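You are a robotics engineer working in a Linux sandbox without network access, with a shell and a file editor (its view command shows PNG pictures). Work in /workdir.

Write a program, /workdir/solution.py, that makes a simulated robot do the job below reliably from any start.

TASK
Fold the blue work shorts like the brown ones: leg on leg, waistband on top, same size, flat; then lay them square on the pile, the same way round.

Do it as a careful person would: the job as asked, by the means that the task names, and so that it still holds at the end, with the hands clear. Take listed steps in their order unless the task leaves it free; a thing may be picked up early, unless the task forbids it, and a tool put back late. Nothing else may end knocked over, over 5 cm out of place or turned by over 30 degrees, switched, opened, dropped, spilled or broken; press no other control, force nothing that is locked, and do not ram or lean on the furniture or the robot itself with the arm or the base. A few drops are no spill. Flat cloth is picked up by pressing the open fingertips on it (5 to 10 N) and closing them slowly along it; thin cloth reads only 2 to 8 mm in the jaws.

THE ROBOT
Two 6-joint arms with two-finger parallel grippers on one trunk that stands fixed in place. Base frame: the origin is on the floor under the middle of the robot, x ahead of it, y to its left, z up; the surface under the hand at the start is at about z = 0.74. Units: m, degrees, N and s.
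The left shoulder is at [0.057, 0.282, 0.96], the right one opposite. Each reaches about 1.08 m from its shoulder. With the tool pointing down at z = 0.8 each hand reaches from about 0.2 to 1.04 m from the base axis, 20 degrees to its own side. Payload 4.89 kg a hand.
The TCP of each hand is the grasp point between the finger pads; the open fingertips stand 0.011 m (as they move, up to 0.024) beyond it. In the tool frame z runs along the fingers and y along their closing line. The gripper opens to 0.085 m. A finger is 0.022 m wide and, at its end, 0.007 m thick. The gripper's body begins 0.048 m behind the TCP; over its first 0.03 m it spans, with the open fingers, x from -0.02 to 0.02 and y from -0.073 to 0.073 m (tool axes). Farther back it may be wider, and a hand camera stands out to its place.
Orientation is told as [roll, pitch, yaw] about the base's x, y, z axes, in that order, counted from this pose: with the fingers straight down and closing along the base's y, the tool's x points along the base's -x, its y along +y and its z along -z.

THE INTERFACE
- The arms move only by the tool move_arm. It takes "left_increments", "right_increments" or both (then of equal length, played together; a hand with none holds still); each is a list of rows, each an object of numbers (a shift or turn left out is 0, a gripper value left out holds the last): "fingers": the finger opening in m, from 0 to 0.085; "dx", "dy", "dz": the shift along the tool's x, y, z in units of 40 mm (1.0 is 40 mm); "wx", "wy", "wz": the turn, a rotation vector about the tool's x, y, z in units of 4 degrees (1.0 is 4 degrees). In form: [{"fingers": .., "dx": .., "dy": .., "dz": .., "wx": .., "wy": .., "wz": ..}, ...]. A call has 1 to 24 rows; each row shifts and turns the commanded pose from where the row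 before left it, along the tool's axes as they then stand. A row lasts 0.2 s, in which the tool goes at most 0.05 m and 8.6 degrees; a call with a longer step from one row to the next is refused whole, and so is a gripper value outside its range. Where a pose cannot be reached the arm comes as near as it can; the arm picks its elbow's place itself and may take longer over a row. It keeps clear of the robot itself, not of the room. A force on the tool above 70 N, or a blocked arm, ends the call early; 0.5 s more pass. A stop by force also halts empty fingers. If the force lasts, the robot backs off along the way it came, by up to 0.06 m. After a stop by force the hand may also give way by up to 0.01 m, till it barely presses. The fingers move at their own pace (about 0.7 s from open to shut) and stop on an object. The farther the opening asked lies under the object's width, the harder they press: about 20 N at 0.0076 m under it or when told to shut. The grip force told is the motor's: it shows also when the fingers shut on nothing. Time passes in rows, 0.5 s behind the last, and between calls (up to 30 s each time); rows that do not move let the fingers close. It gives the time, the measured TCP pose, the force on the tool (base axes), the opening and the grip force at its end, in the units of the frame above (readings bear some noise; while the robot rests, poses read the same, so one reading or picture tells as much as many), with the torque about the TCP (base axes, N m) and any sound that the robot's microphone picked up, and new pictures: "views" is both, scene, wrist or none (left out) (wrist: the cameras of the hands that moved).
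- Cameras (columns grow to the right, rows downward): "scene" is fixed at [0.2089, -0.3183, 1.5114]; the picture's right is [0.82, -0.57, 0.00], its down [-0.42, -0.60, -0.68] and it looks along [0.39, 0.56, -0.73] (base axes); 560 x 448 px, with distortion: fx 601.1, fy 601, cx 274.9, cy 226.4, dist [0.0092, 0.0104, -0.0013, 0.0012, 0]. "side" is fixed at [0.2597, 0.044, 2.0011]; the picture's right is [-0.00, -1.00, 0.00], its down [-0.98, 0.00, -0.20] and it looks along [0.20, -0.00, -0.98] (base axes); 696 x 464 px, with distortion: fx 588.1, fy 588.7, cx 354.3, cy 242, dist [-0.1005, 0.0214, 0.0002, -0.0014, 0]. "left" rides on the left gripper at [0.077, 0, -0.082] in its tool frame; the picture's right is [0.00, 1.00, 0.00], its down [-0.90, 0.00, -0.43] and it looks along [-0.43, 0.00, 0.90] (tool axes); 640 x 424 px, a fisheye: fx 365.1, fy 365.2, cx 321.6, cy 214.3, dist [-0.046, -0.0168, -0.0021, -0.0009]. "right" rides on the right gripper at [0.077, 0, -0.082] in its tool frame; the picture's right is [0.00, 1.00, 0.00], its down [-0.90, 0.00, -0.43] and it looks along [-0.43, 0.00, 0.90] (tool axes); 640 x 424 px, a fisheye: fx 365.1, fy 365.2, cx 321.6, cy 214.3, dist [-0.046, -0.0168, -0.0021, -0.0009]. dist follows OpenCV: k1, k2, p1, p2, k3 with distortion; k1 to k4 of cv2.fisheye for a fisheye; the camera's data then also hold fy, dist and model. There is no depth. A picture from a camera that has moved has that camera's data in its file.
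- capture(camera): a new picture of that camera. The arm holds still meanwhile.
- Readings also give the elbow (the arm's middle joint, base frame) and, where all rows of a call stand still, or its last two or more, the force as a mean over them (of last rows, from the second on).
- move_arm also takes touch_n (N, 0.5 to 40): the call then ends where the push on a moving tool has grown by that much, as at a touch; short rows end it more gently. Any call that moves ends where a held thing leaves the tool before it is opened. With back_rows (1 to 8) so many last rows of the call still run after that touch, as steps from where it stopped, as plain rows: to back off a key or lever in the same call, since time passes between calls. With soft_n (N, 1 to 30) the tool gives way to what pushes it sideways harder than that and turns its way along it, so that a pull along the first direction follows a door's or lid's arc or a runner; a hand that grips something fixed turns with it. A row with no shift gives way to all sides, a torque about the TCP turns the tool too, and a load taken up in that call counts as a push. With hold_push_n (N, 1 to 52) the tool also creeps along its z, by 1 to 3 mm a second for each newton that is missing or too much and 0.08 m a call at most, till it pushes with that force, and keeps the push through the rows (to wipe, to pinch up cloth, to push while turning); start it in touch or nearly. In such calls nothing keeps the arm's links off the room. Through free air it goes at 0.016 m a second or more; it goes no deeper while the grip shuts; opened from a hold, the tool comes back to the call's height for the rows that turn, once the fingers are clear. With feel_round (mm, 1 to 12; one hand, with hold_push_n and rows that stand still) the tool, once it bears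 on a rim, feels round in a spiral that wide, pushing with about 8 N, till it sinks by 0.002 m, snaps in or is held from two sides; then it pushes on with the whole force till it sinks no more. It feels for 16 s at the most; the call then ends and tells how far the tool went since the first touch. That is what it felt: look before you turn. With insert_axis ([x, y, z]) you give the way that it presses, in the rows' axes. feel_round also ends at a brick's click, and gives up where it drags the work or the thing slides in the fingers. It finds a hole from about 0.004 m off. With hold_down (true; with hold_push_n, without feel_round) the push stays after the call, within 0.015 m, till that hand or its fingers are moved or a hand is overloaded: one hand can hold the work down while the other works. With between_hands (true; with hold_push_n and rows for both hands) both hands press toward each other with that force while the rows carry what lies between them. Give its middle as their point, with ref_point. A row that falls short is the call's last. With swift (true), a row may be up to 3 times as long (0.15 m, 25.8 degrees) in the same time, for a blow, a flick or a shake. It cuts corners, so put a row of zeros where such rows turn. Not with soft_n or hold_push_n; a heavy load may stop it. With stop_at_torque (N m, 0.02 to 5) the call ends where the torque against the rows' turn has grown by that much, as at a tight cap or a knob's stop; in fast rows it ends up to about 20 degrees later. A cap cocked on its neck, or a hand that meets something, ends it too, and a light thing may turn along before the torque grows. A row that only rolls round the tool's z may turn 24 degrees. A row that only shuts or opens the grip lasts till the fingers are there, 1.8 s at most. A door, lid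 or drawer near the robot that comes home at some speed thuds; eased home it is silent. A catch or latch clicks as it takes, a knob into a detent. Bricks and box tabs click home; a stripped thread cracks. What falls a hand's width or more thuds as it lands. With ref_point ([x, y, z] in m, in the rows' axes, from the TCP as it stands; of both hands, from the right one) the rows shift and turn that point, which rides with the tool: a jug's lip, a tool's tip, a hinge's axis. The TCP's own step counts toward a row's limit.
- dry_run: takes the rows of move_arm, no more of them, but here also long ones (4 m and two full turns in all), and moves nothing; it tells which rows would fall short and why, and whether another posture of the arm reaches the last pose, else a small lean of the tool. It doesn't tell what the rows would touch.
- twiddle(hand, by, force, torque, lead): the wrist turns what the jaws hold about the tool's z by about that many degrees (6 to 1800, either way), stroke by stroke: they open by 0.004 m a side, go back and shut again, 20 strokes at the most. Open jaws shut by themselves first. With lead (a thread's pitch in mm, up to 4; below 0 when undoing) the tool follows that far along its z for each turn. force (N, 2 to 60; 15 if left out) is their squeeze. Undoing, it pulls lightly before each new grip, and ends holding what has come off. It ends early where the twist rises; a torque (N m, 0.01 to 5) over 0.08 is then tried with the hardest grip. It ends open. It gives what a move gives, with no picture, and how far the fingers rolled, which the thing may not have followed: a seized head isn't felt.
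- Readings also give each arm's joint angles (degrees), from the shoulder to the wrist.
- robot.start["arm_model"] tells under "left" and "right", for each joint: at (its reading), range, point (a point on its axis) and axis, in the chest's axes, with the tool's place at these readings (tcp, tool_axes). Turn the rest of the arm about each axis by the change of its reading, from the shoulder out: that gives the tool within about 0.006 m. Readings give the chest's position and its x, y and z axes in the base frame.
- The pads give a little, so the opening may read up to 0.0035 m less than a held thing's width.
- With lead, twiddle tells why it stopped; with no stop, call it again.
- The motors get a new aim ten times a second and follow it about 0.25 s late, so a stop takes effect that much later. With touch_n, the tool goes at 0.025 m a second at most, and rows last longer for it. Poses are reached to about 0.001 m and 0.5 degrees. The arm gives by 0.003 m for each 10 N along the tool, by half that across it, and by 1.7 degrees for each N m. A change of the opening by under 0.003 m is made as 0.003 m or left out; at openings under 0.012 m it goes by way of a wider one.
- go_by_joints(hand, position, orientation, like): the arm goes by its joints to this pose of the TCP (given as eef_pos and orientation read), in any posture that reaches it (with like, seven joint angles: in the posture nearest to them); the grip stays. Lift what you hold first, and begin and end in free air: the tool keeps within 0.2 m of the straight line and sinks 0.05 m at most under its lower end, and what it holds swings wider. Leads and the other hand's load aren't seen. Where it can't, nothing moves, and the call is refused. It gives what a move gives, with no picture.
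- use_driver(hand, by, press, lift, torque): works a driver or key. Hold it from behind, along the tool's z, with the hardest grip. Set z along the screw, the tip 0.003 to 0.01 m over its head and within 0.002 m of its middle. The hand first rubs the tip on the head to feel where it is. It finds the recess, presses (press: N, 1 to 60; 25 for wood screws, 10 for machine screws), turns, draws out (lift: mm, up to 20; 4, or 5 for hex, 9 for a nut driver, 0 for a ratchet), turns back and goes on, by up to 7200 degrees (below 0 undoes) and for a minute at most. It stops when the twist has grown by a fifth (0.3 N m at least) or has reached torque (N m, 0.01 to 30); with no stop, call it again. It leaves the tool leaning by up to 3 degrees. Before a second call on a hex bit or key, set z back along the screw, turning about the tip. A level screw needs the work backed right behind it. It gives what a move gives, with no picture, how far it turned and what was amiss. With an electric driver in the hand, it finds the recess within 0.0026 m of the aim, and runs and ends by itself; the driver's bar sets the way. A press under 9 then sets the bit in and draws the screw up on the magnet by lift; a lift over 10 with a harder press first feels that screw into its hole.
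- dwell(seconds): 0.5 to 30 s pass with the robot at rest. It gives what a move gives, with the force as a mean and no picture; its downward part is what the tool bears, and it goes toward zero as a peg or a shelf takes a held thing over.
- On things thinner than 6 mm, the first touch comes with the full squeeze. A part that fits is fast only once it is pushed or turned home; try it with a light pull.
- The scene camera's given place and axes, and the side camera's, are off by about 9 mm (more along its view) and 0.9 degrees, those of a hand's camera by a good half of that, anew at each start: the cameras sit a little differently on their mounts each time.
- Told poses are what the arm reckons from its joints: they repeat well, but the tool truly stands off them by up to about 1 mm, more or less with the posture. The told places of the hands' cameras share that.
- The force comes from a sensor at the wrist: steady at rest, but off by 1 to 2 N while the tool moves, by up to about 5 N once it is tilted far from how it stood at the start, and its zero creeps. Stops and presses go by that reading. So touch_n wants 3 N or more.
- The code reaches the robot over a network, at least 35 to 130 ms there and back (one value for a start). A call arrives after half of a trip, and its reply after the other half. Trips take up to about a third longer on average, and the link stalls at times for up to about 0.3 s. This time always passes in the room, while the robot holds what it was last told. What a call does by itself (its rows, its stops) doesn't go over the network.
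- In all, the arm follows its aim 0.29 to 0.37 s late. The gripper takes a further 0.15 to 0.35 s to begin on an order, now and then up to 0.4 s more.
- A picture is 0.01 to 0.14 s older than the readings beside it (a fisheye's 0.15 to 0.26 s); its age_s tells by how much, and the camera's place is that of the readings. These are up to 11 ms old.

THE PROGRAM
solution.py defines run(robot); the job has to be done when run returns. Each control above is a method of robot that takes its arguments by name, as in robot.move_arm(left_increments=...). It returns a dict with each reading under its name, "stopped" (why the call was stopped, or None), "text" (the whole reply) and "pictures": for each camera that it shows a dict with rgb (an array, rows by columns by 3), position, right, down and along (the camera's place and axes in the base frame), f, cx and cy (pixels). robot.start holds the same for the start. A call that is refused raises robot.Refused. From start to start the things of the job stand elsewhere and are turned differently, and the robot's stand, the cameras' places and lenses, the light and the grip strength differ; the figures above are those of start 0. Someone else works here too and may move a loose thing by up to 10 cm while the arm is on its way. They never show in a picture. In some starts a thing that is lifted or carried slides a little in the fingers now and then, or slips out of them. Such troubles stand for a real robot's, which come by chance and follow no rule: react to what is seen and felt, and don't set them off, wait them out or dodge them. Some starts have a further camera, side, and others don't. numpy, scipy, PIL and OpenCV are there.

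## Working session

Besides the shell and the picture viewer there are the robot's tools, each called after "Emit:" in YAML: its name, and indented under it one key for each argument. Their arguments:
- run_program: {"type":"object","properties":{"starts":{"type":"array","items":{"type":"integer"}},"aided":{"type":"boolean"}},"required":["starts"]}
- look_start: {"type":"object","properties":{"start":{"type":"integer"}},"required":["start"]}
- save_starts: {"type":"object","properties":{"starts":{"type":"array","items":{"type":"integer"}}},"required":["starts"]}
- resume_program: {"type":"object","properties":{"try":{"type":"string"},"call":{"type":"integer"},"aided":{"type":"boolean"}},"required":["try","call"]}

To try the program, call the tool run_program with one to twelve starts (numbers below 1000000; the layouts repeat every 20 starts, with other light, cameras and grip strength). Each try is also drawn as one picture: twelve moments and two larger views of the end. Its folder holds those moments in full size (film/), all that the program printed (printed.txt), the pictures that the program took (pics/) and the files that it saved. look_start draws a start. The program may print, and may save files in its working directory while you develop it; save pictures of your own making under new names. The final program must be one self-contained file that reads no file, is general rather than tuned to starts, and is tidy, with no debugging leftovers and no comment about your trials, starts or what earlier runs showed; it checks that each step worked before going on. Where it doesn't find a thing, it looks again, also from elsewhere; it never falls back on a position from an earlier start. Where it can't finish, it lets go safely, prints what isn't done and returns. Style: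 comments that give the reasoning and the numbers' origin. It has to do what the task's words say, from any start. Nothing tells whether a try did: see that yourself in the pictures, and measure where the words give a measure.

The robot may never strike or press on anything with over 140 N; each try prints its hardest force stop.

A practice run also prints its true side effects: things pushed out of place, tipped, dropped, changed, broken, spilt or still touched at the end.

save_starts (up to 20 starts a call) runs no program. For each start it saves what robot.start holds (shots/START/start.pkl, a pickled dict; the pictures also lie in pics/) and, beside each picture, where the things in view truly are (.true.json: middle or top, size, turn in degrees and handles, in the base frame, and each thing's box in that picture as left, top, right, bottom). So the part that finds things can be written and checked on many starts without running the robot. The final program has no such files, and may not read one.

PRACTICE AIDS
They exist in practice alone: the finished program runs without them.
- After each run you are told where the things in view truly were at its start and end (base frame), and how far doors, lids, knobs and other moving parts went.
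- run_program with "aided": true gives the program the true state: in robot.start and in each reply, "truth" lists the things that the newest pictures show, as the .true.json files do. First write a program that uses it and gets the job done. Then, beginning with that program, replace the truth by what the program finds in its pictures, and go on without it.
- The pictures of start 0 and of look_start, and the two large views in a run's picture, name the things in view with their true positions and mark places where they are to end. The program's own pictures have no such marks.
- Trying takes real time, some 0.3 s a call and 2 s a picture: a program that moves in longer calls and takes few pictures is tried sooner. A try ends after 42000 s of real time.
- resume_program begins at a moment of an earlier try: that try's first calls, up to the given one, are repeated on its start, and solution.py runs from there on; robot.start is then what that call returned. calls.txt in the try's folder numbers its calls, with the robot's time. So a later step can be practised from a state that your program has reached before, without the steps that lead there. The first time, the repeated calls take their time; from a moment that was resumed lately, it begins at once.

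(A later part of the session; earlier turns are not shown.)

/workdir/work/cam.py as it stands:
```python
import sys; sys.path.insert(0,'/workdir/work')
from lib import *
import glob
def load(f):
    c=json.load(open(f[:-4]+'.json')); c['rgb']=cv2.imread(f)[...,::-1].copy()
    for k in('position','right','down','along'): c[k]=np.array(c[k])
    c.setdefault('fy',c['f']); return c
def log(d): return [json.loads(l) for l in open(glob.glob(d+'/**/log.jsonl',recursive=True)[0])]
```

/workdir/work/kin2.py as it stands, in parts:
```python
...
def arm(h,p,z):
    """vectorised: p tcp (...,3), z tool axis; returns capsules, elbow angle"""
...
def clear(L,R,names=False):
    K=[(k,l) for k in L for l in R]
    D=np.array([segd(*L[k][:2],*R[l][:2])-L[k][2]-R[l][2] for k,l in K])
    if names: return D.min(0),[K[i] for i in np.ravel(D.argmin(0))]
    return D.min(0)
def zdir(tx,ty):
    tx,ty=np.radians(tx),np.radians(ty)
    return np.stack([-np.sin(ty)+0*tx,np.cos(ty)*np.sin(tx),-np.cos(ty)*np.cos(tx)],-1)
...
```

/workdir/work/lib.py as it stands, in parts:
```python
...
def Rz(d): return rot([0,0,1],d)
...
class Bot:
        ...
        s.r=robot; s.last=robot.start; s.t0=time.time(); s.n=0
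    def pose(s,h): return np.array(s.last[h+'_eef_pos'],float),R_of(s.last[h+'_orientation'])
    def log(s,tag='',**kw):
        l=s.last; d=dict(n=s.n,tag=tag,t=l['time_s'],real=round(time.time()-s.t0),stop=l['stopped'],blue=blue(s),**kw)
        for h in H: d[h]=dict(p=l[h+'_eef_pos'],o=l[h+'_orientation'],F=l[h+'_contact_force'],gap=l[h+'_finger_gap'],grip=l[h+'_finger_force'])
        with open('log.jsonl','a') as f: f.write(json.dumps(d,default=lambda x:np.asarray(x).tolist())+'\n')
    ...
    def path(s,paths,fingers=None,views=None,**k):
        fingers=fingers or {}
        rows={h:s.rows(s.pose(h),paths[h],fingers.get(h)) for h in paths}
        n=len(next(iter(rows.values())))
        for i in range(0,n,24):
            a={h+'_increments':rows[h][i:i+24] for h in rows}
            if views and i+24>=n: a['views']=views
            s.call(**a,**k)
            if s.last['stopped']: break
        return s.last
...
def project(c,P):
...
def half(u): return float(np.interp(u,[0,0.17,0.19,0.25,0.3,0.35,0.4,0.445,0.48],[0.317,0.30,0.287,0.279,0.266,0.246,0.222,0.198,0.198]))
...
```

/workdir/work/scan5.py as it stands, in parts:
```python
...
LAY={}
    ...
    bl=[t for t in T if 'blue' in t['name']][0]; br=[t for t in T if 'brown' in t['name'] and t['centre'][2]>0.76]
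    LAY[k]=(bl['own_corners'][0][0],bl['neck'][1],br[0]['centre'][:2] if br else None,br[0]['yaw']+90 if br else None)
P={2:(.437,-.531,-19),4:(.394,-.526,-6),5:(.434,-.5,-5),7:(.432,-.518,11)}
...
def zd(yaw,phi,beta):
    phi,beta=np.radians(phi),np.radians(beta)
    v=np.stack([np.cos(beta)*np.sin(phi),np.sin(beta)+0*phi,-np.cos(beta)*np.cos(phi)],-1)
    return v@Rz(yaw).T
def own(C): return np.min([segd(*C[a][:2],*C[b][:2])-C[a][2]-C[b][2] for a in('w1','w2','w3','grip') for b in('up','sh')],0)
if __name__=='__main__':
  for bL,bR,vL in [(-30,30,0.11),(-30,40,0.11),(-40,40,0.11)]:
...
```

```bash
cd /workdir; cat > work/scan7.py <<'EOF'
from scan5 import *
def marg(tl,zl,tr,zr):
    L,a=arm('left',tl-0.024*zl,zl); R,b=arm('right',tr-0.024*zr,zr)
    m=np.minimum(np.minimum(clear(L,R),own(R)+0.015),own(L)+0.015)
    return np.where((a>15)&(b>15)&(a<156)&(b<156),m,-1)
print('fold 1')
for x0,yc in sorted({(round(v[0],2),round(v[1],2)) for v in LAY.values()})+[(.35,.13),(.2,.03),(.3,-.02)]:
    s=f'{x0} {yc}'
    for uh,uw,mid in ((.035,.455,False),(.035,.455,True),(.04,.43,True)):
        best=None
        for ml,mr in (itertools.product((-30,-15,0,15,30),repeat=2) if mid else [(0,0)]):
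            tl,tr=np.meshgrid(np.arange(-5,41,5.),np.arange(-45,16,5.),indexing='ij'); M=9
            for c in (1,.6,.3,0,-.3,-.6,-.85,-1,-1.1):
                zz=0.65*max(0,1-abs(c)**1.3)**(1/1.3); w=max(0,1-c*c)
                Ll,Lr=half(uh)-.035,half(uw)-.035
                M=np.minimum(M,marg(np.array([x0+uh,yc+Ll*c,.75+zz*Ll]),zdir(ml*w,tl),np.array([x0+uw,yc+Lr*c,.75+zz*Lr]),zdir(mr*w,tr)))
            sc=np.minimum(M,0.07)-1e-5*(abs(tl)+abs(tr)+abs(ml)+abs(mr)); i=np.unravel_index(sc.argmax(),sc.shape)
            r=(sc[i],M[i],tl[i],tr[i],ml,mr); best=max(best,r) if best else r
        s+=' | m %.3f L %3d R %3d mid %3d %3d'%best[1:]
    print(s)
for bL,bR in ((-20,20),(-25,25),(-20,30)):
  print('lay',bL,bR)
  for k,(x0,yc,c,yaw) in LAY.items():
    if c is None: continue
    s=f'{k:2d} pinch %.3f'%marg(np.array([x0+.2,yc-.055,.745]),zd(0,0.,bL),np.array([x0+.2,yc-.25,.745]),zd(0,0.,bR))
    ph=np.arange(-40,71,5.); pl,pr=np.meshgrid(ph,ph,indexing='ij')
    f=lambda ax,z:marg(np.r_[c,0]+Rz(yaw)@[ax,0.11,z],zd(yaw,pl,bL),np.r_[c,0]+Rz(yaw)@[ax,-0.085,z],zd(yaw,pr,bR))
    for ax in (0.14,0.12,0.10,0.08,0.06,0.04):
        m=f(ax,1.02)
        if m.max()>0.06: break
    i=np.unravel_index((np.minimum(m,.07)-1e-5*(abs(pl-30)+abs(pr-30))).argmax(),m.shape); s+=f' a0 {ax} {pl[i]:.0f} {pr[i]:.0f}'
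    m=f(-0.121,0.79); i=np.unravel_index((np.minimum(m,.06)-1e-5*(abs(pl-20)+abs(pr-20)+abs(pl-pr))).argmax(),m.shape); s+=f' end {pl[i]:.0f} {pr[i]:.0f} m {m[i]:.3f}'
    if k in(0,1,2,4,7,14,17,18,19): print(s)
EOF
python3 work/scan7.py
```

```text
fold 1
0.25 0.03 | m 0.072 L  25 R   5 mid   0   0 | m 0.072 L  25 R   5 mid   0   0 | m 0.070 L  20 R  10 mid   0   0
0.25 0.08 | m 0.064 L  15 R  -5 mid   0   0 | m 0.064 L  15 R  -5 mid   0   0 | m 0.069 L  15 R   0 mid   0   0
0.25 0.13 | m 0.058 L  15 R -15 mid   0   0 | m 0.058 L  15 R -15 mid   0   0 | m 0.052 L  15 R -15 mid   0   0
0.3 0.03 | m 0.064 L  15 R  -5 mid   0   0 | m 0.067 L  10 R -10 mid -15   0 | m 0.072 L   5 R  -5 mid -15   0
0.3 0.08 | m 0.065 L  10 R -15 mid   0   0 | m 0.065 L  10 R -15 mid   0   0 | m 0.067 L   5 R -15 mid   0   0
0.3 0.13 | m 0.057 L   5 R -30 mid   0   0 | m 0.057 L   5 R -30 mid   0   0 | m 0.058 L   5 R -25 mid   0   0
0.35 0.03 | m 0.042 L   5 R -20 mid   0   0 | m 0.062 L   0 R -15 mid -30  15 | m 0.071 L   0 R -10 mid -30   0
0.35 0.08 | m 0.036 L   0 R -30 mid   0   0 | m 0.058 L  -5 R -30 mid -30  30 | m 0.067 L  -5 R -25 mid -15   0
0.35 0.13 | m -1.000 L   0 R   0 mid   0   0 | m -1.000 L   0 R   0 mid   0   0 | m 0.033 L  -5 R -45 mid   0  30
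0.2 0.03 | m 0.071 L  25 R  10 mid   0   0 | m 0.071 L  25 R  10 mid   0   0 | m 0.076 L  25 R  15 mid   0   0
0.3 -0.02 | m 0.054 L  15 R  -5 mid   0   0 | m 0.066 L  20 R   5 mid -15   0 | m 0.069 L  15 R   5 mid -15   0
lay -20 20
 0 pinch 0.129 a0 0.14 30 30 end -20 -20 m 0.072
 1 pinch 0.129 a0 0.14 30 30 end -30 -30 m 0.075
 2 pinch 0.129 a0 0.14 40 30 end -5 -5 m 0.067
 4 pinch 0.129 a0 0.14 30 30 end -35 -35 m 0.065
 7 pinch 0.129 a0 0.14 30 30 end -30 -30 m 0.071
14 pinch 0.129 a0 0.14 30 30 end -30 -30 m 0.065
17 pinch 0.129 a0 0.12 55 30 end 10 10 m 0.079
18 pinch 0.129 a0 0.14 30 30 end -5 -5 m 0.066
19 pinch 0.129 a0 0.14 30 30 end -10 -10 m 0.067
lay -25 25
 0 pinch 0.139 a0 0.14 30 30 end -20 -20 m 0.068
 1 pinch 0.139 a0 0.14 30 30 end -30 -30 m 0.073
 2 pinch 0.139 a0 0.14 35 30 end 5 10 m 0.060
 4 pinch 0.139 a0 0.14 30 30 end 20 60 m 0.061
 7 pinch 0.139 a0 0.14 30 30 end -30 -30 m 0.063
14 pinch 0.139 a0 0.14 30 30 end -30 -30 m 0.063
17 pinch 0.139 a0 0.12 55 30 end 15 15 m 0.060
18 pinch 0.139 a0 0.14 30 30 end -5 -5 m 0.074
19 pinch 0.139 a0 0.14 30 30 end -10 -10 m 0.063
lay -20 30
 0 pinch 0.139 a0 0.14 30 30 end -20 -20 m 0.066
 1 pinch 0.139 a0 0.14 30 30 end -30 -30 m 0.073
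 2 pinch 0.139 a0 0.14 40 30 end 5 20 m 0.061
 4 pinch 0.139 a0 0.14 30 30 end -40 -40 m 0.067
 7 pinch 0.139 a0 0.14 30 30 end -30 -30 m 0.064
14 pinch 0.139 a0 0.14 30 30 end -30 -30 m 0.063
17 pinch 0.139 a0 0.12 55 30 end 15 15 m 0.068
18 pinch 0.139 a0 0.14 30 30 end 0 0 m 0.066
19 pinch 0.139 a0 0.14 30 30 end -10 -10 m 0.065
```

```bash
cd /workdir; python3 - <<'EOF'
import pickle,numpy as np,cv2
ims=[]
for k in range(20):
    s=pickle.load(open(f'shots/{k}/start.pkl','rb')); P=s['pictures']
    print(k,np.round(P['scene']['position'],2),np.round(P['side']['position'],2),P['left']['rgb'].shape,round(P['left']['f']),P['left']['cx'],P['left']['cy'],P['left'].get('model'),P['right']['rgb'].shape,round(P['right']['f']))
    ims+= [P['left']['rgb'],P['right']['rgb']]
m=np.mean([i.astype(float) for i in ims if i.shape==ims[0].shape],0).astype(np.uint8)
cv2.imwrite('/tmp/a.png',cv2.resize(m[...,::-1],None,fx=2,fy=2))
print(P['left'].keys())
EOF
```

```text
0 [ 0.21 -0.32  1.51] [0.26 0.04 2.  ] (424, 640, 3) 365 321.6 214.3 fisheye (424, 640, 3) 365
1 [0.91 0.04 1.48] [0.29 0.21 1.61] (424, 640, 3) 365 321.6 214.3 fisheye (424, 640, 3) 365
2 [0.86 0.37 1.5 ] [0.29 0.06 1.67] (424, 640, 3) 365 321.6 214.3 fisheye (424, 640, 3) 365
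3 [0.89 0.02 1.51] [ 0.21 -0.04  1.64] (424, 640, 3) 365 321.6 214.3 fisheye (424, 640, 3) 365
4 [ 0.27 -0.55  1.4 ] [0.16 0.11 1.66] (424, 640, 3) 365 321.6 214.3 fisheye (424, 640, 3) 365
5 [ 0.31 -0.95  1.46] [0.28 0.17 1.67] (424, 640, 3) 365 321.6 214.3 fisheye (424, 640, 3) 365
6 [ 0.87 -0.24  1.39] [0.22 0.   1.65] (424, 640, 3) 365 321.6 214.3 fisheye (424, 640, 3) 365
7 [0.86 0.21 1.53] [0.18 0.05 1.66] (424, 640, 3) 365 321.6 214.3 fisheye (424, 640, 3) 365
8 [ 0.12 -0.58  1.34] [ 0.27 -0.    1.72] (424, 640, 3) 365 321.6 214.3 fisheye (424, 640, 3) 365
9 [0.88 0.4  1.47] [0.29 0.08 1.63] (424, 640, 3) 365 321.6 214.3 fisheye (424, 640, 3) 365
10 [0.88 0.49 1.35] [0.32 0.06 1.62] (424, 640, 3) 365 321.6 214.3 fisheye (424, 640, 3) 365
11 [0.85 0.46 1.41] [0.26 0.29 1.62] (424, 640, 3) 365 321.6 214.3 fisheye (424, 640, 3) 365
12 [ 0.9  -0.32  1.35] [0.32 0.   1.67] (424, 640, 3) 365 321.6 214.3 fisheye (424, 640, 3) 365
13 [ 0.91 -0.38  1.36] [ 0.2  -0.11  1.99] (424, 640, 3) 365 321.6 214.3 fisheye (424, 640, 3) 365
14 [ 0.21 -0.7   1.86] [0.25 0.09 1.78] (424, 640, 3) 365 321.6 214.3 fisheye (424, 640, 3) 365
15 [ 0.88 -0.01  1.49] [0.25 0.16 1.63] (424, 640, 3) 365 321.6 214.3 fisheye (424, 640, 3) 365
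16 [0.88 0.52 1.4 ] [0.34 0.01 1.64] (424, 640, 3) 365 321.6 214.3 fisheye (424, 640, 3) 365
17 [ 0.84 -0.44  1.36] [ 0.05 -0.    1.98] (424, 640, 3) 365 321.6 214.3 fisheye (424, 640, 3) 365
18 [0.81 0.46 1.55] [0.22 0.13 1.67] (424, 640, 3) 365 321.6 214.3 fisheye (424, 640, 3) 365
19 [ 0.85 -0.38  1.39] [0.18 0.07 1.61] (424, 640, 3) 365 321.6 214.3 fisheye (424, 640, 3) 365
dict_keys(['position', 'right', 'down', 'along', 'f', 'cx', 'cy', 'fy', 'dist', 'model', 'age_s', 'rgb'])
```

View /tmp/a.png

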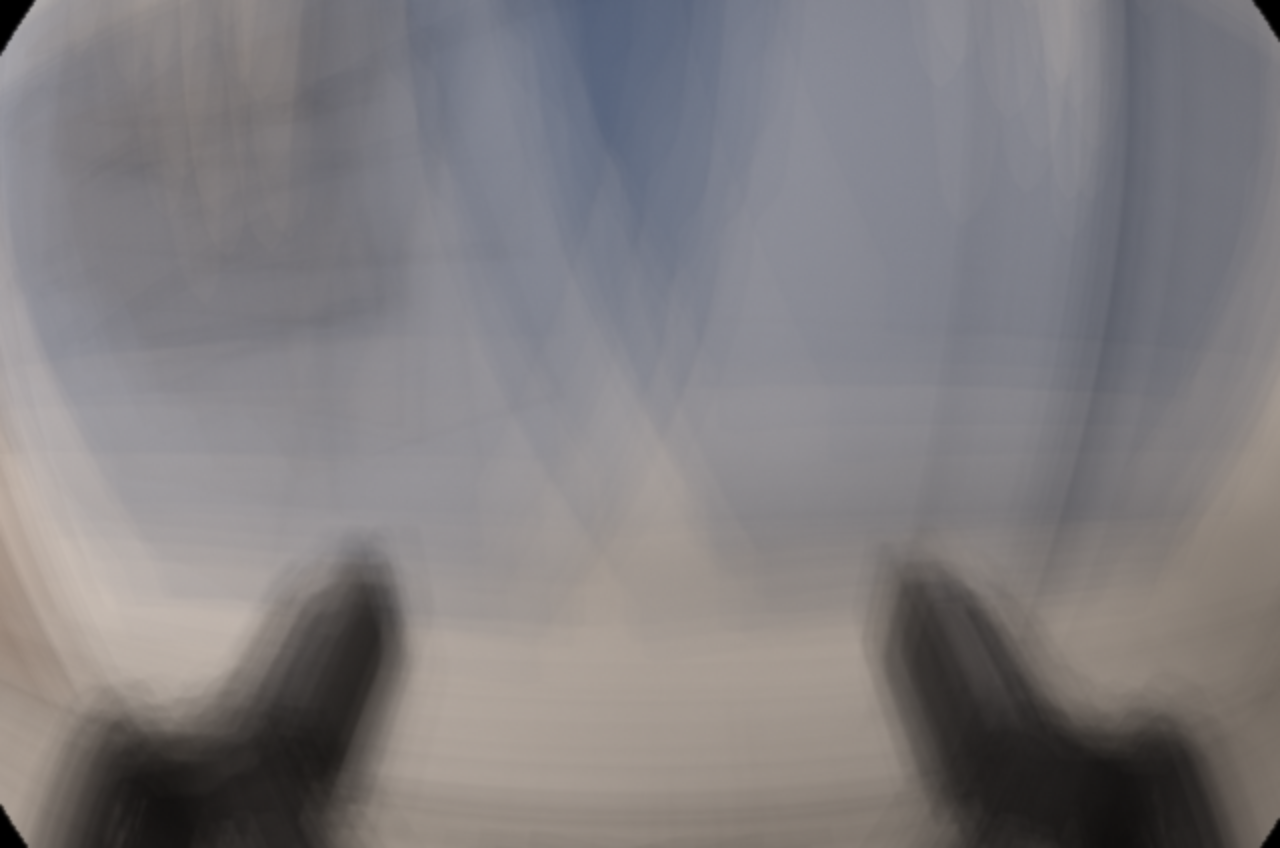

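```bash
cd /workdir; cat > work/zoom.py <<'EOF'
from cam import *
def crop(f,P,half_px=70,out=300):
    c=load(f); c.setdefault('model','radial'); u,v=project(c,np.array([P])); u,v=int(u[0]),int(v[0])
    M=np.float32([[out/2/half_px,0,out/2-u*out/2/half_px],[0,out/2/half_px,out/2-v*out/2/half_px]])
    return cv2.warpAffine(c['rgb'],M,(out,out),flags=cv2.INTER_CUBIC)[...,::-1].copy()
if __name__=='__main__':
    rows=[]
    for k in (13,2,1,17,19,7):
        d=f'runs/006_start{k}'; L=log(d); l=[x for x in L if x['tag']=='away'][0]; oc=np.array(l['blue']['own_corners'])
        fs=sorted(glob.glob(d+'/pics/*_side.png')); n=int(fs[3][-12:-9])-1; r=[]
        for cam,P in (('scene',oc[2]),('scene',oc[1]),('left',oc[2]),('left',oc[1]),('right',oc[2]),('scene',l['blue']['neck'])):
            im=crop(f'{d}/pics/{n:03d}_{cam}.png',P,45); cv2.putText(im,f'{k} {cam}',(4,14),0,0.5,(0,0,255),1); r.append(im)
        rows.append(np.hstack(r))
    cv2.imwrite('/tmp/a.png',np.vstack(rows))
EOF
python3 work/zoom.py
```

```text
(no output)
```

View /tmp/a.png

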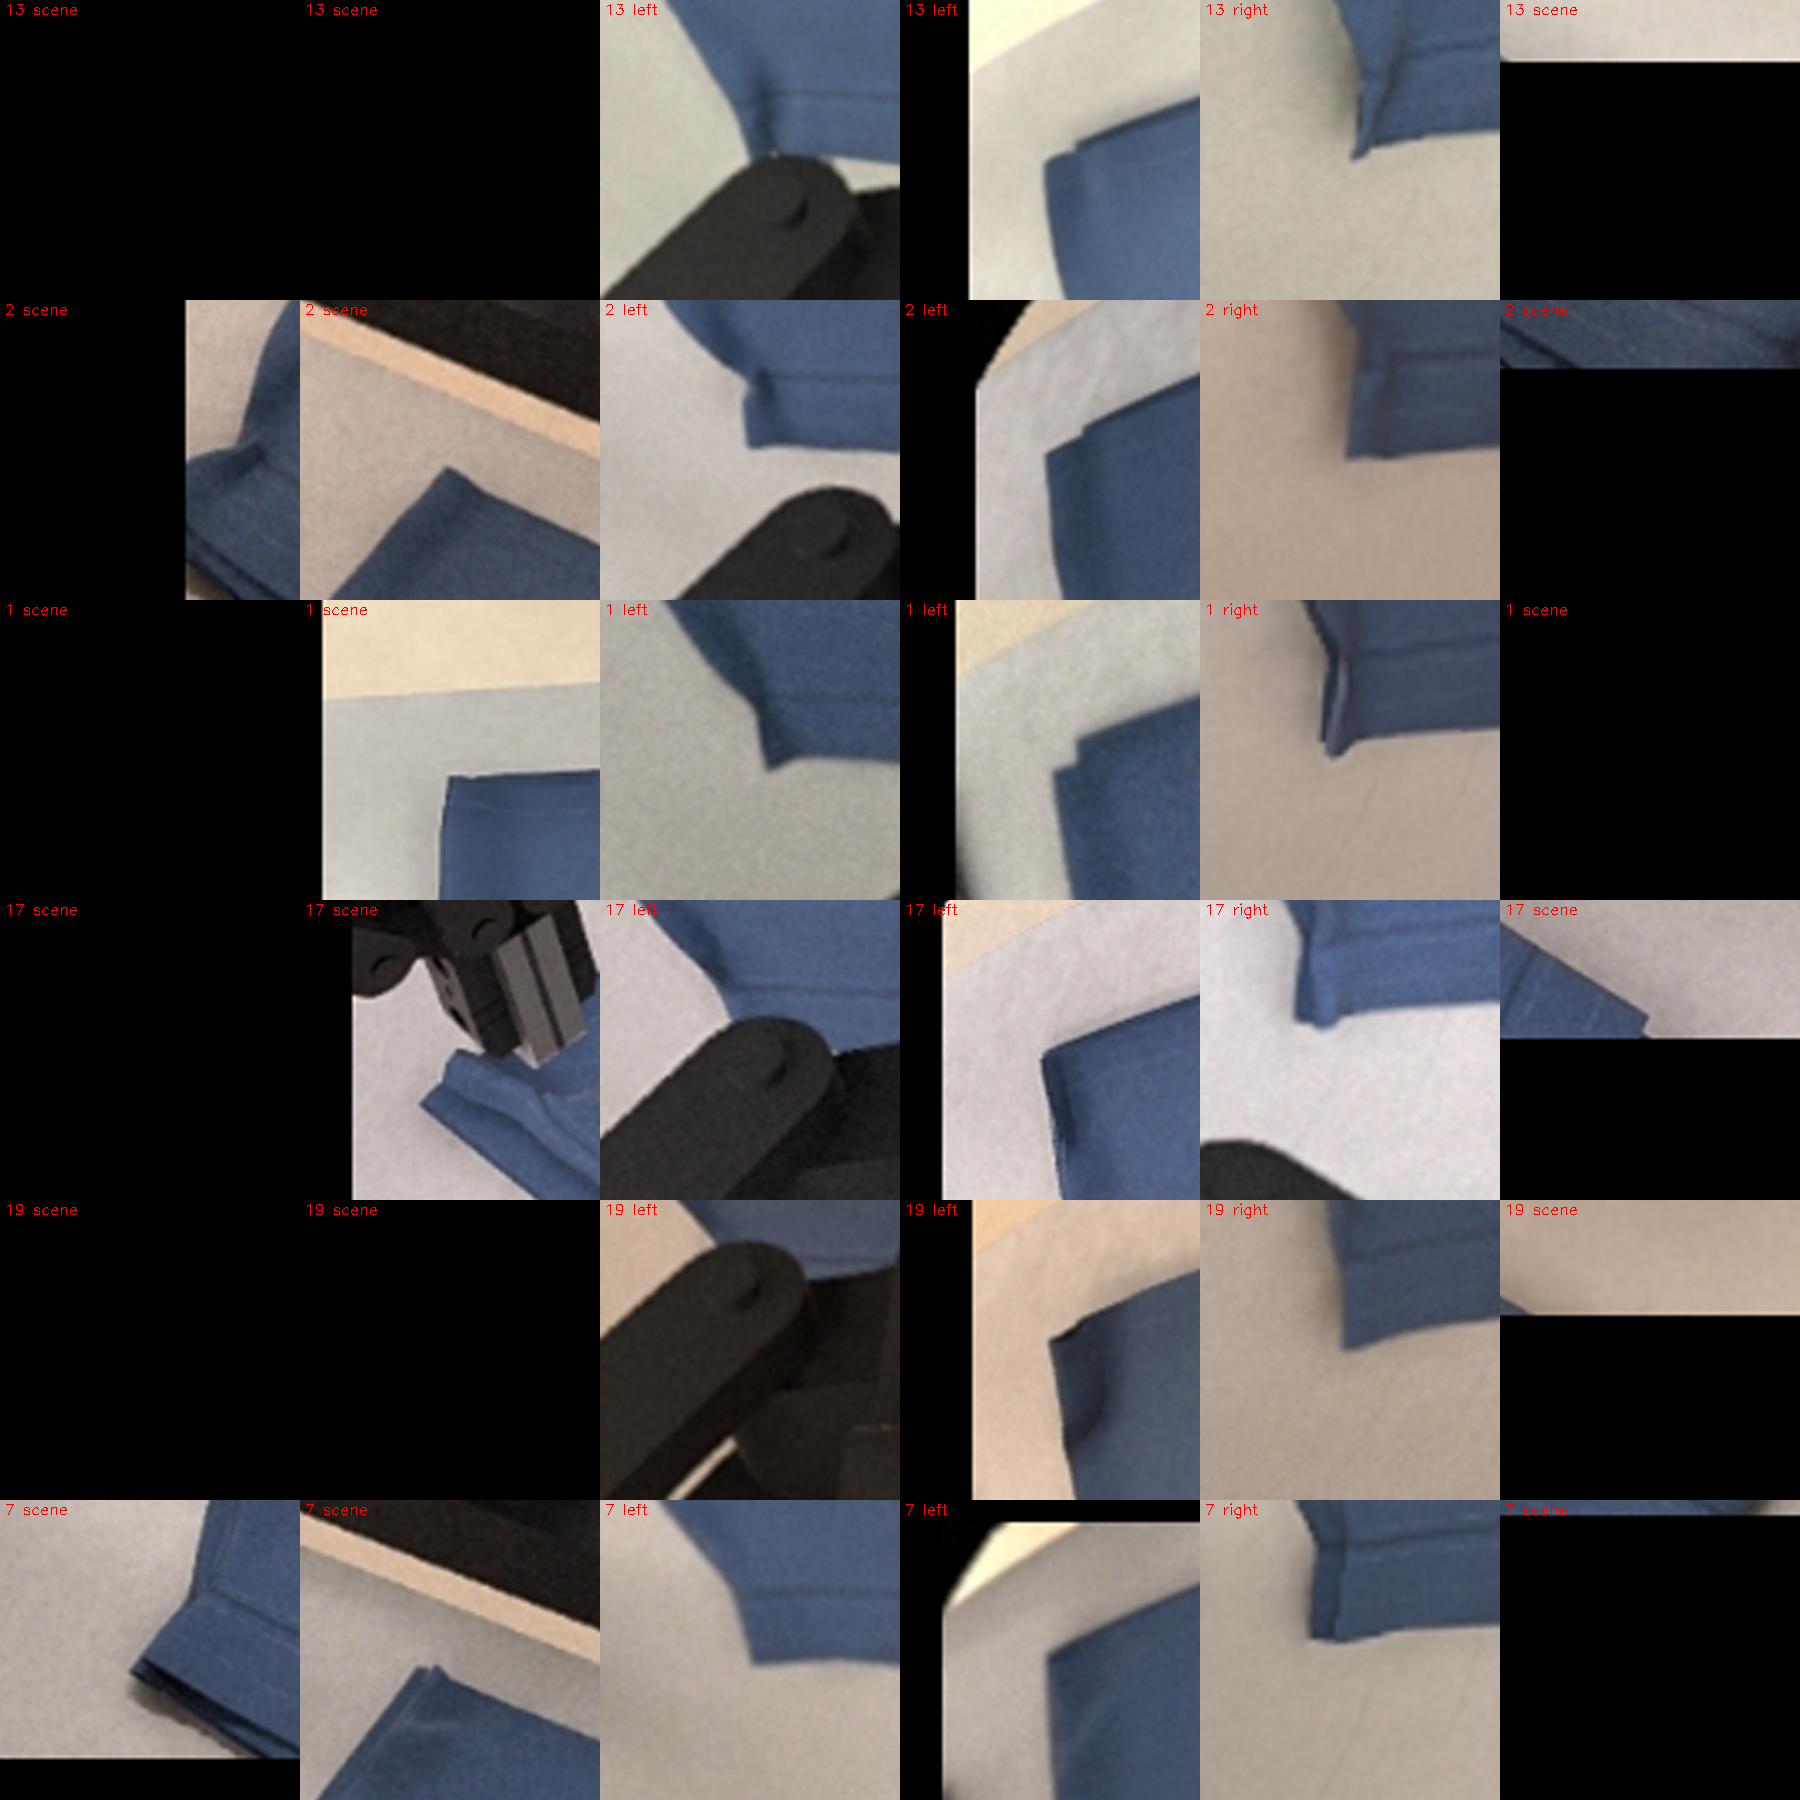

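```bash
cd /workdir; cat > work/main.py <<'EOF'
"""Fold the blue shorts like the brown ones and lay them on the pile.

1. The hand cameras look straight down and give the outlines of shorts and pile.
2. Both hands pinch the left side seam, lay that leg on the other and smooth it.
3. Both hands pinch all layers one pile length below the waistband and lift.
   The legs swing in under the waist part, and the packet is set down flat.
4. It is then drawn onto the pile, waistband first, and looked at.

Cloth is described in its own frame: u runs from hem to waistband, v to the left.
Lengths are in m, angles in degrees, forces in N.
"""
import itertools
import math

import cv2
import numpy as np
from scipy.spatial.transform import Rotation, Slerp

HANDS = ("left", "right")
UP = np.array([0.0, 0.0, 1.0])
DOWN = np.diag([-1.0, 1.0, -1.0])  # the tool's axes at orientation [0, 0, 0]
OPEN = 0.085
FINGER_WIDTH, FINGER_THICKNESS = 0.022, 0.007

TABLE = 0.74    # as given; the first pinch feels the exact height
LAYER = 0.004   # one leg: two plies of 2 mm
PACKET = 4 * LAYER
PILE_HEIGHT = 2 * PACKET

EDGE_OPENING = 0.038   # fold 1: what lies beyond the pinch turns back, so gather little  
EDGE_INSET = 0.006     # the outer fingertip just stands on the cloth
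EDGE_FORCE = 10.0
EDGE_SHORT = 0.010
STACK_OPENING = 0.07   # fold 2: wide enough to draw the lower leg up as well
STACK_FORCE = 13.0     # lighter fingers skim the top leg, much heavier ones cannot slide
STACK_LEAN = 20.0      # the wrists lean apart, as they would meet 0.2 m from each other
STROKE_HEIGHT = 0.010  # just over two layers: a stroke meets only what stands up
V = {}  #DBG


class Trouble(Exception):
    """A step did not work."""


# ---------------------------------------------------------------- geometry

def turn(axis, angle):
    return Rotation.from_euler(axis, angle, degrees=True).as_matrix()


def attitude(yaw=0.0, ahead=0.0, left=0.0, spin=0.0):
    """Tool axes: spun about the fingers, which lean left and ahead in a frame turned by yaw."""
    return turn("z", yaw) @ turn("y", -ahead) @ turn("x", left) @ turn("z", spin) @ DOWN


def finger_reach(opening):
    """How far the fingertips stand beyond the TCP: 0.024 shut, 0.011 open, on a 57 mm link."""
    swing = max(opening / 2 - 0.006, 0.0)
    return 0.024 - 0.057 + math.sqrt(0.057 ** 2 - swing ** 2)


def toe_offset(axes, opening=0.0):
    """From the TCP to the toe, the middle between the fingertips' lowest edges."""
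    side = np.clip(axes[2, 0] / 0.1, -1, 1)
    return axes[:, 2] * finger_reach(opening) - axes[:, 0] * side * FINGER_WIDTH / 2


def toe_at(point, axes, opening=0.0):
    """The tool pose that puts the toe at this point."""
    return point - toe_offset(axes, opening), axes


# ---------------------------------------------------------------- room for the arms

def arm_links(hand, tcp, along):
    """Capsules (end, end, radius) round an arm, and its elbow's bend, for arrays of poses.

    The lengths are those between the joint axes in robot.start["arm_model"].
    """
    side = 1 if hand == "left" else -1
    upper, fore = 0.425, 0.392
    wrist = tcp - 0.242 * along
    base = np.array([0.06, 0.42 * side, 0.96]) + 0 * wrist
    dx, dy = (wrist - base)[..., 0], (wrist - base)[..., 1]
    pan = np.arctan2(dy, dx) + side * np.arcsin(np.minimum(0.134 / np.hypot(dx, dy), 1))
    out = np.stack([np.cos(pan), np.sin(pan), 0 * pan], -1)
    across = np.cross(UP, out)
    inward = -side * across
    neck = np.cross(along, across)
    neck /= np.linalg.norm(neck, axis=-1, keepdims=True)
    knuckle = wrist - 0.1 * neck
    far, high = ((knuckle - base) * out).sum(-1), (knuckle - base)[..., 2]
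    span = np.hypot(far, high)
    bend = np.arccos(np.clip((span ** 2 - upper ** 2 - fore ** 2) / (2 * upper * fore), -1, 1))
    rise = np.arctan2(high, far) + np.arctan2(fore * np.sin(bend), upper + fore * np.cos(bend))
    elbow = base + upper * (np.cos(rise)[..., None] * out + np.sin(rise)[..., None] * UP)
    fore_end = knuckle - 0.127 * inward
    return [(base, base + 0.155 * inward, 0.062),
            (base + 0.138 * inward, elbow + 0.138 * inward, 0.056),
            (elbow + 0.165 * inward, elbow, 0.062),
            (elbow, fore_end, 0.042),
            (fore_end - 0.025 * inward, knuckle, 0.042),
            (knuckle - 0.025 * neck, wrist, 0.042),
            (wrist - 0.025 * along, tcp - 0.1 * along, 0.042),
            (tcp - 0.1 * along, tcp - 0.04 * along, 0.055)], np.degrees(bend)


def capsule_gap(one, other):
    def dot(a, b):
        return (a * b).sum(-1)

    u, v, w = one[1] - one[0], other[1] - other[0], one[0] - other[0]
    uu, uv, vv, uw, vw = dot(u, u), dot(u, v), dot(v, v), dot(u, w), dot(v, w)
    s = np.clip((uv * vw - vv * uw) / np.maximum(uu * vv - uv * uv, 1e-12), 0, 1)
    t = np.clip((uv * s + vw) / vv, 0, 1)
    s = np.clip((uv * t - uw) / uu, 0, 1)
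    return np.linalg.norm(w + s[..., None] * u - t[..., None] * v, axis=-1) - one[2] - other[2]


def room(paths):
    """For each two-handed path, the least room that the arms have along it.

    The robot halts at about 0.03 m of it, and at elbow bends outside 5 to 157 degrees;
    the bends are scaled to count alike.
    """
    links, gaps = {}, []
    for hand in HANDS:
        tcp = np.array([[p for p, _ in path[hand]] for path in paths])
        along = np.array([[axes[:, 2] for _, axes in path[hand]] for path in paths])
        links[hand], bend = arm_links(hand, tcp, along)
        gaps += [0.03 + 0.003 * (bend - 5), 0.03 + 0.006 * (157 - bend)]
        gaps += [capsule_gap(a, b) + 0.015 for a in links[hand][:2] for b in links[hand][4:]]
    gaps += [capsule_gap(a, b) for a in links["left"][3:] for b in links["right"]]
    return np.min(gaps, axis=(0, 2))


def best_choice(choices, path_of, cost_of):
    """The cheapest choice that leaves 0.06 m of room; failing that, the roomiest."""
    rooms = room([path_of(*choice) for choice in choices])
    costs = np.array([cost_of(*choice) for choice in choices])
    best = int(np.argmax(np.minimum(rooms, 0.06) - 1e-4 * costs))
    note("plan", choice=choices[best], room=rooms[best])  #DBG
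    if rooms[best] < 0.025:
        raise Trouble("the arms cannot reach there together")
    return choices[best]


# ---------------------------------------------------------------- seeing

CELL = 0.002
GRID_X, GRID_Y = np.arange(0.05, 1.1, CELL), np.arange(-1.0, 0.75, CELL)
GRID = np.stack(np.meshgrid(GRID_X, GRID_Y, indexing="ij"), -1)
FINGER_ROW = 250  # the hand's own fingers stay below this row of its picture
TINT = 0.22       # half way across an edge from the table to either cloth, in log(blue / red)


def fisheye(picture, points):
    """Columns and rows at which a hand camera shows these points."""
    ray = points - np.asarray(picture["position"])
    x, y, z = (ray @ np.asarray(picture[axis]) for axis in ("right", "down", "along"))
    radius = np.hypot(x, y) + 1e-9
    angle = np.minimum(np.arctan2(radius, z), 1.3)
    scale = angle * np.polyval([*picture["dist"][::-1], 1.0], angle ** 2) / radius
    return picture["cx"] + picture["f"] * x * scale, picture["cy"] + picture["fy"] * y * scale


def tint_of(rgb):
    return np.log((rgb[..., 2] + 4.0) / (rgb[..., 0] + 4.0))


def mount_error(picture):
    """How far the camera sits to the right of its told place, from where it sees the open pads."""
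    band = cv2.GaussianBlur(picture["rgb"].max(-1).astype(np.float32), (0, 0), 1.2)[305:345]
    step = np.gradient(np.log(band + 10), axis=1)
    middle = round(picture["cx"])
    near, far = 85, 150  # the pads' inner edges lie about 120 columns from the middle
    left = middle - near - np.argmax(step[:, middle - near:middle - far:-1], axis=1)
    right = middle + near + np.argmin(step[:, middle + near:middle + far], axis=1)
    columns = np.median(left + right) / 2 - picture["cx"]
    return float(np.clip(-columns * 0.125 / picture["f"], -0.01, 0.01))  # pads 0.125 m away


class Camera:
    """A hand camera, with the table's colour as its white and its sideways error taken out."""

    def __init__(self, picture):
        self.shift = mount_error(picture)
        rgb = picture["rgb"][:FINGER_ROW].reshape(-1, 3).astype(float)
        bright = rgb.min(1)
        self.white = np.median(tint_of(rgb[bright >= np.percentile(bright, 75)]))

    def top_view(self, pictures, height):
        """Tint and brightness of each cell at this height, from the picture most nearly above it."""
        points = np.dstack([GRID, np.full(GRID.shape[:2], height)])
        rgb, best = np.full(points.shape, np.nan), np.full(GRID.shape[:2], np.inf)
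        for picture in pictures:
            column, row = fisheye(picture, points - self.shift * np.asarray(picture["right"]))
            off = np.linalg.norm(GRID - picture["position"][:2], axis=-1)
            use = (row > 2) & (row < FINGER_ROW) & (abs(column - picture["cx"]) < 280) & (off < best)
            smooth = cv2.GaussianBlur(picture["rgb"], (0, 0), 0.8)
            seen = cv2.remap(smooth, column.astype(np.float32), row.astype(np.float32), cv2.INTER_LINEAR)
            rgb[use], best[use] = seen[use], off[use]
        return tint_of(rgb) - self.white, rgb.sum(-1)


def disc(radius):
    return cv2.getStructuringElement(cv2.MORPH_ELLIPSE, (2 * round(radius / CELL) + 1,) * 2)


def patches(mask):
    """The filled patches of a mask that are big enough for a garment, largest first."""
    mask = cv2.morphologyEx(mask.astype(np.uint8), cv2.MORPH_CLOSE, disc(0.004))
    mask = cv2.morphologyEx(mask, cv2.MORPH_OPEN, disc(0.004))
    rims, _ = cv2.findContours(mask, cv2.RETR_EXTERNAL, cv2.CHAIN_APPROX_NONE)
    rims = sorted(rims, key=cv2.contourArea, reverse=True)
    return [cv2.drawContours(np.zeros_like(mask), [rim], 0, 1, -1) > 0
            for rim in rims if cv2.contourArea(rim) * CELL ** 2 > 0.02]


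def rim_of(mask):
    return mask & ~(cv2.erode(mask.astype(np.uint8), disc(CELL)) > 0)


def cut_off(mask, tint):
    """Whether a patch runs out of the pictures."""
    return np.isnan(tint[cv2.dilate(mask.astype(np.uint8), disc(0.006)) > 0]).any()


class Outline:
    """A garment seen from above, in a frame at the middle of its bounding rectangle."""

    def __init__(self, mask, yaw=None):
        self.mask, self.points = mask, GRID[mask]
        self.area = mask.sum() * CELL ** 2
        self.yaw = self.edge_direction() if yaw is None else yaw
        self.axes = turn("z", self.yaw)
        own = self.points @ self.axes[:2, :2]
        low, high = np.percentile(own, [0.05, 99.95], axis=0)
        self.length, self.width = high - low + CELL
        self.centre = self.axes[:2, :2] @ (low + high) / 2
        self.own = own - (low + high) / 2

    def edge_direction(self):
        """The turn, within 45 degrees, at which most of the rim runs along or across."""
        rim = GRID[rim_of(self.mask)]
        rim = rim + np.random.default_rng(0).uniform(-CELL / 2, CELL / 2, rim.shape)  # hides the grid

        def lined_up(yaw):
            own = np.sort(rim @ turn("z", yaw)[:2, :2], axis=0)
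            return sum((np.searchsorted(c, c + 0.004) - np.arange(len(c))).sum() for c in own.T)

        return float(max(np.arange(-45, 45, 0.25), key=lined_up))

    def facing(self, emptiness):
        """This outline turned by the quarter turns that make a given part of it the emptiest."""
        turns = [Outline(self.mask, self.yaw + quarter) for quarter in (0, 90, -90, 180)]
        return min(turns, key=lambda outline: emptiness(outline, *outline.own.T).sum())

    def point(self, u, v, z):
        return np.append(self.centre, z) + self.axes @ [u, v, 0.0]

    def locate(self, point):
        return (point[:2] - self.centre) @ self.axes[:2, :2]

    def sides(self, u):
        """The right and the left edge at u."""
        v = self.own[abs(self.own[:, 0] - u) < 0.004, 1]
        if not len(v):
            raise Trouble("no cloth where it should lie")
        return v.min(), v.max()


# ---------------------------------------------------------------- moving

class Arms:
    def __init__(self, robot):
        self.robot, self.now = robot, robot.start

    def pose(self, hand):
        axes = turn("xyz", self.now[hand + "_orientation"]) @ DOWN
        return np.array(self.now[hand + "_eef_pos"], float), axes

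    def toe(self, hand):
        tcp, axes = self.pose(hand)
        return tcp + toe_offset(axes, self.gap(hand))

    def gap(self, hand):
        return self.now[hand + "_finger_gap"]

    def holds(self, hand):
        """Pinched cloth reads from 2 mm for one ply to 12 mm for both legs."""
        return 0.0012 < self.gap(hand) < 0.02

    def send(self, rows, **options):
        self.now = self.robot.move_arm(**{h + "_increments": r for h, r in rows.items()}, **options)
        note("call", arms=self, options=options, rows=len(next(iter(rows.values()))))  #DBG

    @staticmethod
    def row(shift, twist=(0, 0, 0), fingers=None):
        """A row from a shift in m and a turn in degrees, both in the tool's axes."""
        values = [*np.divide(shift, 0.04), *np.divide(twist, 4.0)]
        row = dict(zip(("dx", "dy", "dz", "wx", "wy", "wz"), map(float, values)))
        return row if fingers is None else {**row, "fingers": float(fingers)}

    def follow(self, paths, fingers=None, step=0.045, twist=8.0, **options):
        """Takes each hand through its poses, in step with the other. True if they arrived."""
        last = {hand: self.pose(hand) for hand in paths}
        rows = {hand: [] for hand in paths}
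        for goals in zip(*paths.values()):
            legs = {h: (p - last[h][0], Rotation.from_matrix([last[h][1], axes]))
                    for h, (p, axes) in zip(paths, goals)}
            count = max(math.ceil(max(np.linalg.norm(shift) / step,
                                      math.degrees((ends[0].inv() * ends[1]).magnitude()) / twist, 1))
                        for shift, ends in legs.values())
            for hand, (shift, ends) in legs.items():
                steps = Slerp([0, count], ends)(range(count + 1))
                for i in range(count):
                    back = steps[i].inv()
                    spin = (back * steps[i + 1]).as_rotvec(degrees=True)
                    rows[hand].append(self.row(back.apply(shift / count), spin, fingers))
            last = dict(zip(paths, goals))
        total = len(rows[hand])
        for part in np.array_split(range(total), math.ceil(total / 24)):
            self.send({hand: [rows[hand][i] for i in part] for hand in rows}, **options)
            if self.now["stopped"]:
                return False
        # A call that runs out of room ends early without a stop, so compare with the goal.
        return all(np.linalg.norm(self.pose(hand)[0] - last[hand][0]) < 0.012 for hand in paths)

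    def go(self, goals, **options):
        """A straight move that has to arrive; it is taken up again once after an early end."""
        for _ in range(2):
            if self.follow({hand: [goal] for hand, goal in goals.items()}, **options):
                return
        raise Trouble("a hand did not get where it was sent")

    def shift(self, hands, by, **options):
        self.go({hand: (self.pose(hand)[0] + by, self.pose(hand)[1]) for hand in hands}, **options)

    def pinch(self, grips, opening, force, slide=(0, 0, 0)):
        """Presses the open fingertips on the cloth and shuts them along it, while the tool slides.

        grips gives each hand's toe and axes. True if both hands then hold cloth.
        """
        self.go({h: toe_at(p + 0.003 * UP, axes, opening) for h, (p, axes) in grips.items()},
                fingers=opening, step=0.03)
        widths = np.linspace(opening, 0.004, round(opening / 0.008) + 1)
        rows = {}
        for hand, (_, axes) in grips.items():
            rows[hand] = [{}] * 5  # a second for the push to build up
            for before, width in zip(widths, widths[1:]):
                # The fingers grow longer as they shut; the push control takes up the rest.
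                back = 0.7 * (finger_reach(width) - finger_reach(before))
                shift = axes.T @ slide / (len(widths) - 1) - [0, 0, back]
                rows[hand].append(self.row(shift, fingers=width))
            rows[hand].append({"fingers": 0.0})
        self.send(rows, hold_push_n=force)
        if self.now["stopped"] or any(self.gap(hand) > 0.016 for hand in grips):
            self.send({hand: [{"fingers": 0.0}] * 3 for hand in grips}, hold_push_n=force / 2)
        return all(self.holds(hand) for hand in grips)

    def release(self, opening=0.05):
        """Opens, rising by as much as a leaning hand's lower finger sinks, and lifts clear."""
        paths = {}
        for hand in HANDS:
            tcp, axes = self.pose(hand)
            paths[hand] = [(tcp + UP * abs(axes[2, 1]) * opening / 2, axes)] * 4
        self.follow(paths, fingers=opening)
        note("opened", arms=self, shots=1)  #DBG
        self.shift(HANDS, 0.08 * UP, step=0.02)


# ---------------------------------------------------------------- the job

class Job:
    # The left camera's long side lies across the table. The right hand looks with the spin
    # that it has for the second fold, and always from the same height, so that its errors
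    # cancel between shorts and pile.
    VIEW = {"left": attitude(ahead=-12), "right": attitude(left=12, spin=-90)}
    REST = (np.array([0.45, 0.33, 1.05]), DOWN)  # the left hand, out of the right one's way

    def __init__(self, robot):
        self.robot, self.arms = robot, Arms(robot)
        self.cameras, self.table = {}, TABLE
        self.stage = "find the shorts"

    # -- looking

    def look(self, hand, centre, spread):
        """Two pictures from 0.48 m up, each of a strip 0.34 m wide, to either side of a centre."""
        axes = self.VIEW[hand]
        across = np.array([1.0, 0, 0]) if hand == "left" else np.array([0, 1.0, 0])
        camera = axes @ [0.077, 0, -0.082]
        spots = [np.append(centre, TABLE + 0.48) + across * s * spread - camera for s in (-1, 1)]
        pictures = []
        for spot in sorted(spots, key=lambda p: np.linalg.norm(p - self.arms.pose(hand)[0])):
            # The rows of rest let the fingers open and make up for the picture's age.
            self.arms.follow({hand: [(spot, axes)] * 3}, fingers=OPEN, views="wrist")
            pictures.append(self.arms.now["pictures"][hand])
        if hand not in self.cameras:
            self.cameras[hand] = Camera(pictures[0])
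        return pictures

    def find(self, hand, centre, spread, pick, what):
        """Looks for a patch that pick accepts; looks again over it if it is cut off, or round about."""
        others = [np.add(centre, step) for step in ((0.1, 0), (-0.08, 0), (0, 0.15), (0, -0.15))]
        for _ in range(6):
            mask, tint = pick(self.cameras_view(hand, centre, spread))
            if mask is not None and not cut_off(mask, tint):
                return mask
            if mask is None and not others:
                break
            centre = others.pop(0) if mask is None else GRID[mask].mean(0)
            spread = min(spread + 0.03, 0.16)
        raise Trouble("could not see " + what)

    def cameras_view(self, hand, centre, spread):
        pictures = self.look(hand, centre, spread)
        return lambda height: self.cameras[hand].top_view(pictures, height)

    def find_blue(self, hand, centre, spread, height):
        def pick(view):
            tint, _ = view(height)
            return next(iter(patches(tint > TINT)), None), tint

        return self.find(hand, centre, spread, pick, "the blue shorts")

    def find_shorts(self, centre):
        """The flat shorts; the gap between the legs tells the hem from the waistband."""
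        mask = self.find_blue("left", centre, 0.16, self.table + LAYER)
        return Outline(mask).facing(lambda o, u, v: (u < -0.3 * o.length) & (abs(v) < 0.02))

    def find_pile(self, centre, spread, area):
        """The pile's top, about as big as area; its empty corner lies right of the waistband."""
        def pick(view):
            tint, light = view(self.table + PILE_HEIGHT)
            found = [m for m in patches(tint < -TINT) if m.sum() * CELL ** 2 < 1.6 * area]
            found.sort(key=lambda m: (cut_off(m, tint), np.linalg.norm(GRID[m].mean(0) - centre)))
            if not found:
                return None, tint
            # The sides of the pile and the rim of the lower pair are in shade.
            lit = found[0] & (light > 0.8 * np.nanmedian(light[found[0]]))
            return next(iter(patches(lit)), found[0]), tint

        mask = self.find("right", centre, spread, pick, "the pile")
        return Outline(mask).facing(lambda o, u, v: (u > o.length / 2 - 0.05) & (v < 0.08 - o.width / 2))

    def edge_error(self, hand, shorts, u):
        """By how much the left edge lies farther out than thought, seen from close; None if moved."""
        tint, _ = self.cameras[hand].top_view([self.arms.now["pictures"][hand]], self.table + LAYER)
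        edge = shorts.point(u, shorts.sides(u)[1], 0)[:2]
        near = ~np.isnan(tint) & (np.linalg.norm(GRID - edge, axis=-1) < 0.07)
        unlike = (near & ((tint > TINT) != shorts.mask)).astype(np.uint8)
        if cv2.erode(unlike, disc(0.008)).any():
            return None
        own = (GRID - shorts.centre) @ shorts.axes[:2, :2]
        strip = near & (abs(own[..., 0] - u + 0.005) < 0.01)
        if not strip.any():
            return 0.0
        along = np.ptp(own[strip][:, 0]) + CELL
        return float(((tint[strip] > TINT).sum() - shorts.mask[strip].sum()) * CELL ** 2 / along)

    # -- first fold

    def arc(self, shorts, starts, leans, sways, steps):
        """Toe paths from the left side to the mirrored places on the right.

        The arch is 0.65 as high as the leg is wide and rather pointed: a circle would
        pull the lower leg along, a flat path would crease the upper one.
        """
        paths = {}
        for hand in HANDS:
            u, v = starts[hand]
            paths[hand] = []
            for t in np.linspace(0, 1, steps + 1):
                s = t / 2 + (1 - math.cos(math.pi * t)) / 4
                c = 1 - 2 * s
                z = 0.65 * v * max(1 - abs(c) ** 1.3, 0) ** (1 / 1.3) + LAYER + PACKET * s
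                axes = turn("z", shorts.yaw) @ turn("x", sways[hand] * (1 - c * c)) @ attitude(ahead=leans[hand])
                paths[hand].append(toe_at(shorts.point(u, v * c + EDGE_SHORT * s, self.table + z), axes))
        return paths

    def plan_legs(self, shorts):
        """Where and how to grip: the left hand near the hem, the right one near the waistband."""
        def starts(below_waist):
            us = {"left": 0.035 - shorts.length / 2, "right": shorts.length / 2 - below_waist}
            return {h: (u, shorts.sides(u)[1] - EDGE_INSET - EDGE_OPENING) for h, u in us.items()}

        options = {below: starts(below) for below in (0.025, 0.05, 0.075)}

        def path_of(below, lean_left, lean_right, sway):
            return self.arc(shorts, options[below], {"left": lean_left, "right": lean_right},
                            {"left": sway, "right": 0}, 8)

        choices = list(itertools.product(options, range(-25, 6, 5), range(-10, 41, 5), (0, -15, -30)))
        below, left, right, sway = best_choice(
            choices, path_of, lambda below, a, b, sway: 1000 * below + (abs(a) + abs(b) + abs(sway)) / 5)
        return {h: options[below][h][0] for h in HANDS}, {"left": left, "right": right}, {"left": sway, "right": 0}

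    def stroke_end(self, shorts, pile, u, half_span):
        """How far right the toe may go at u: just past the edge, but short of the pile."""
        edge = shorts.sides(u)[0]
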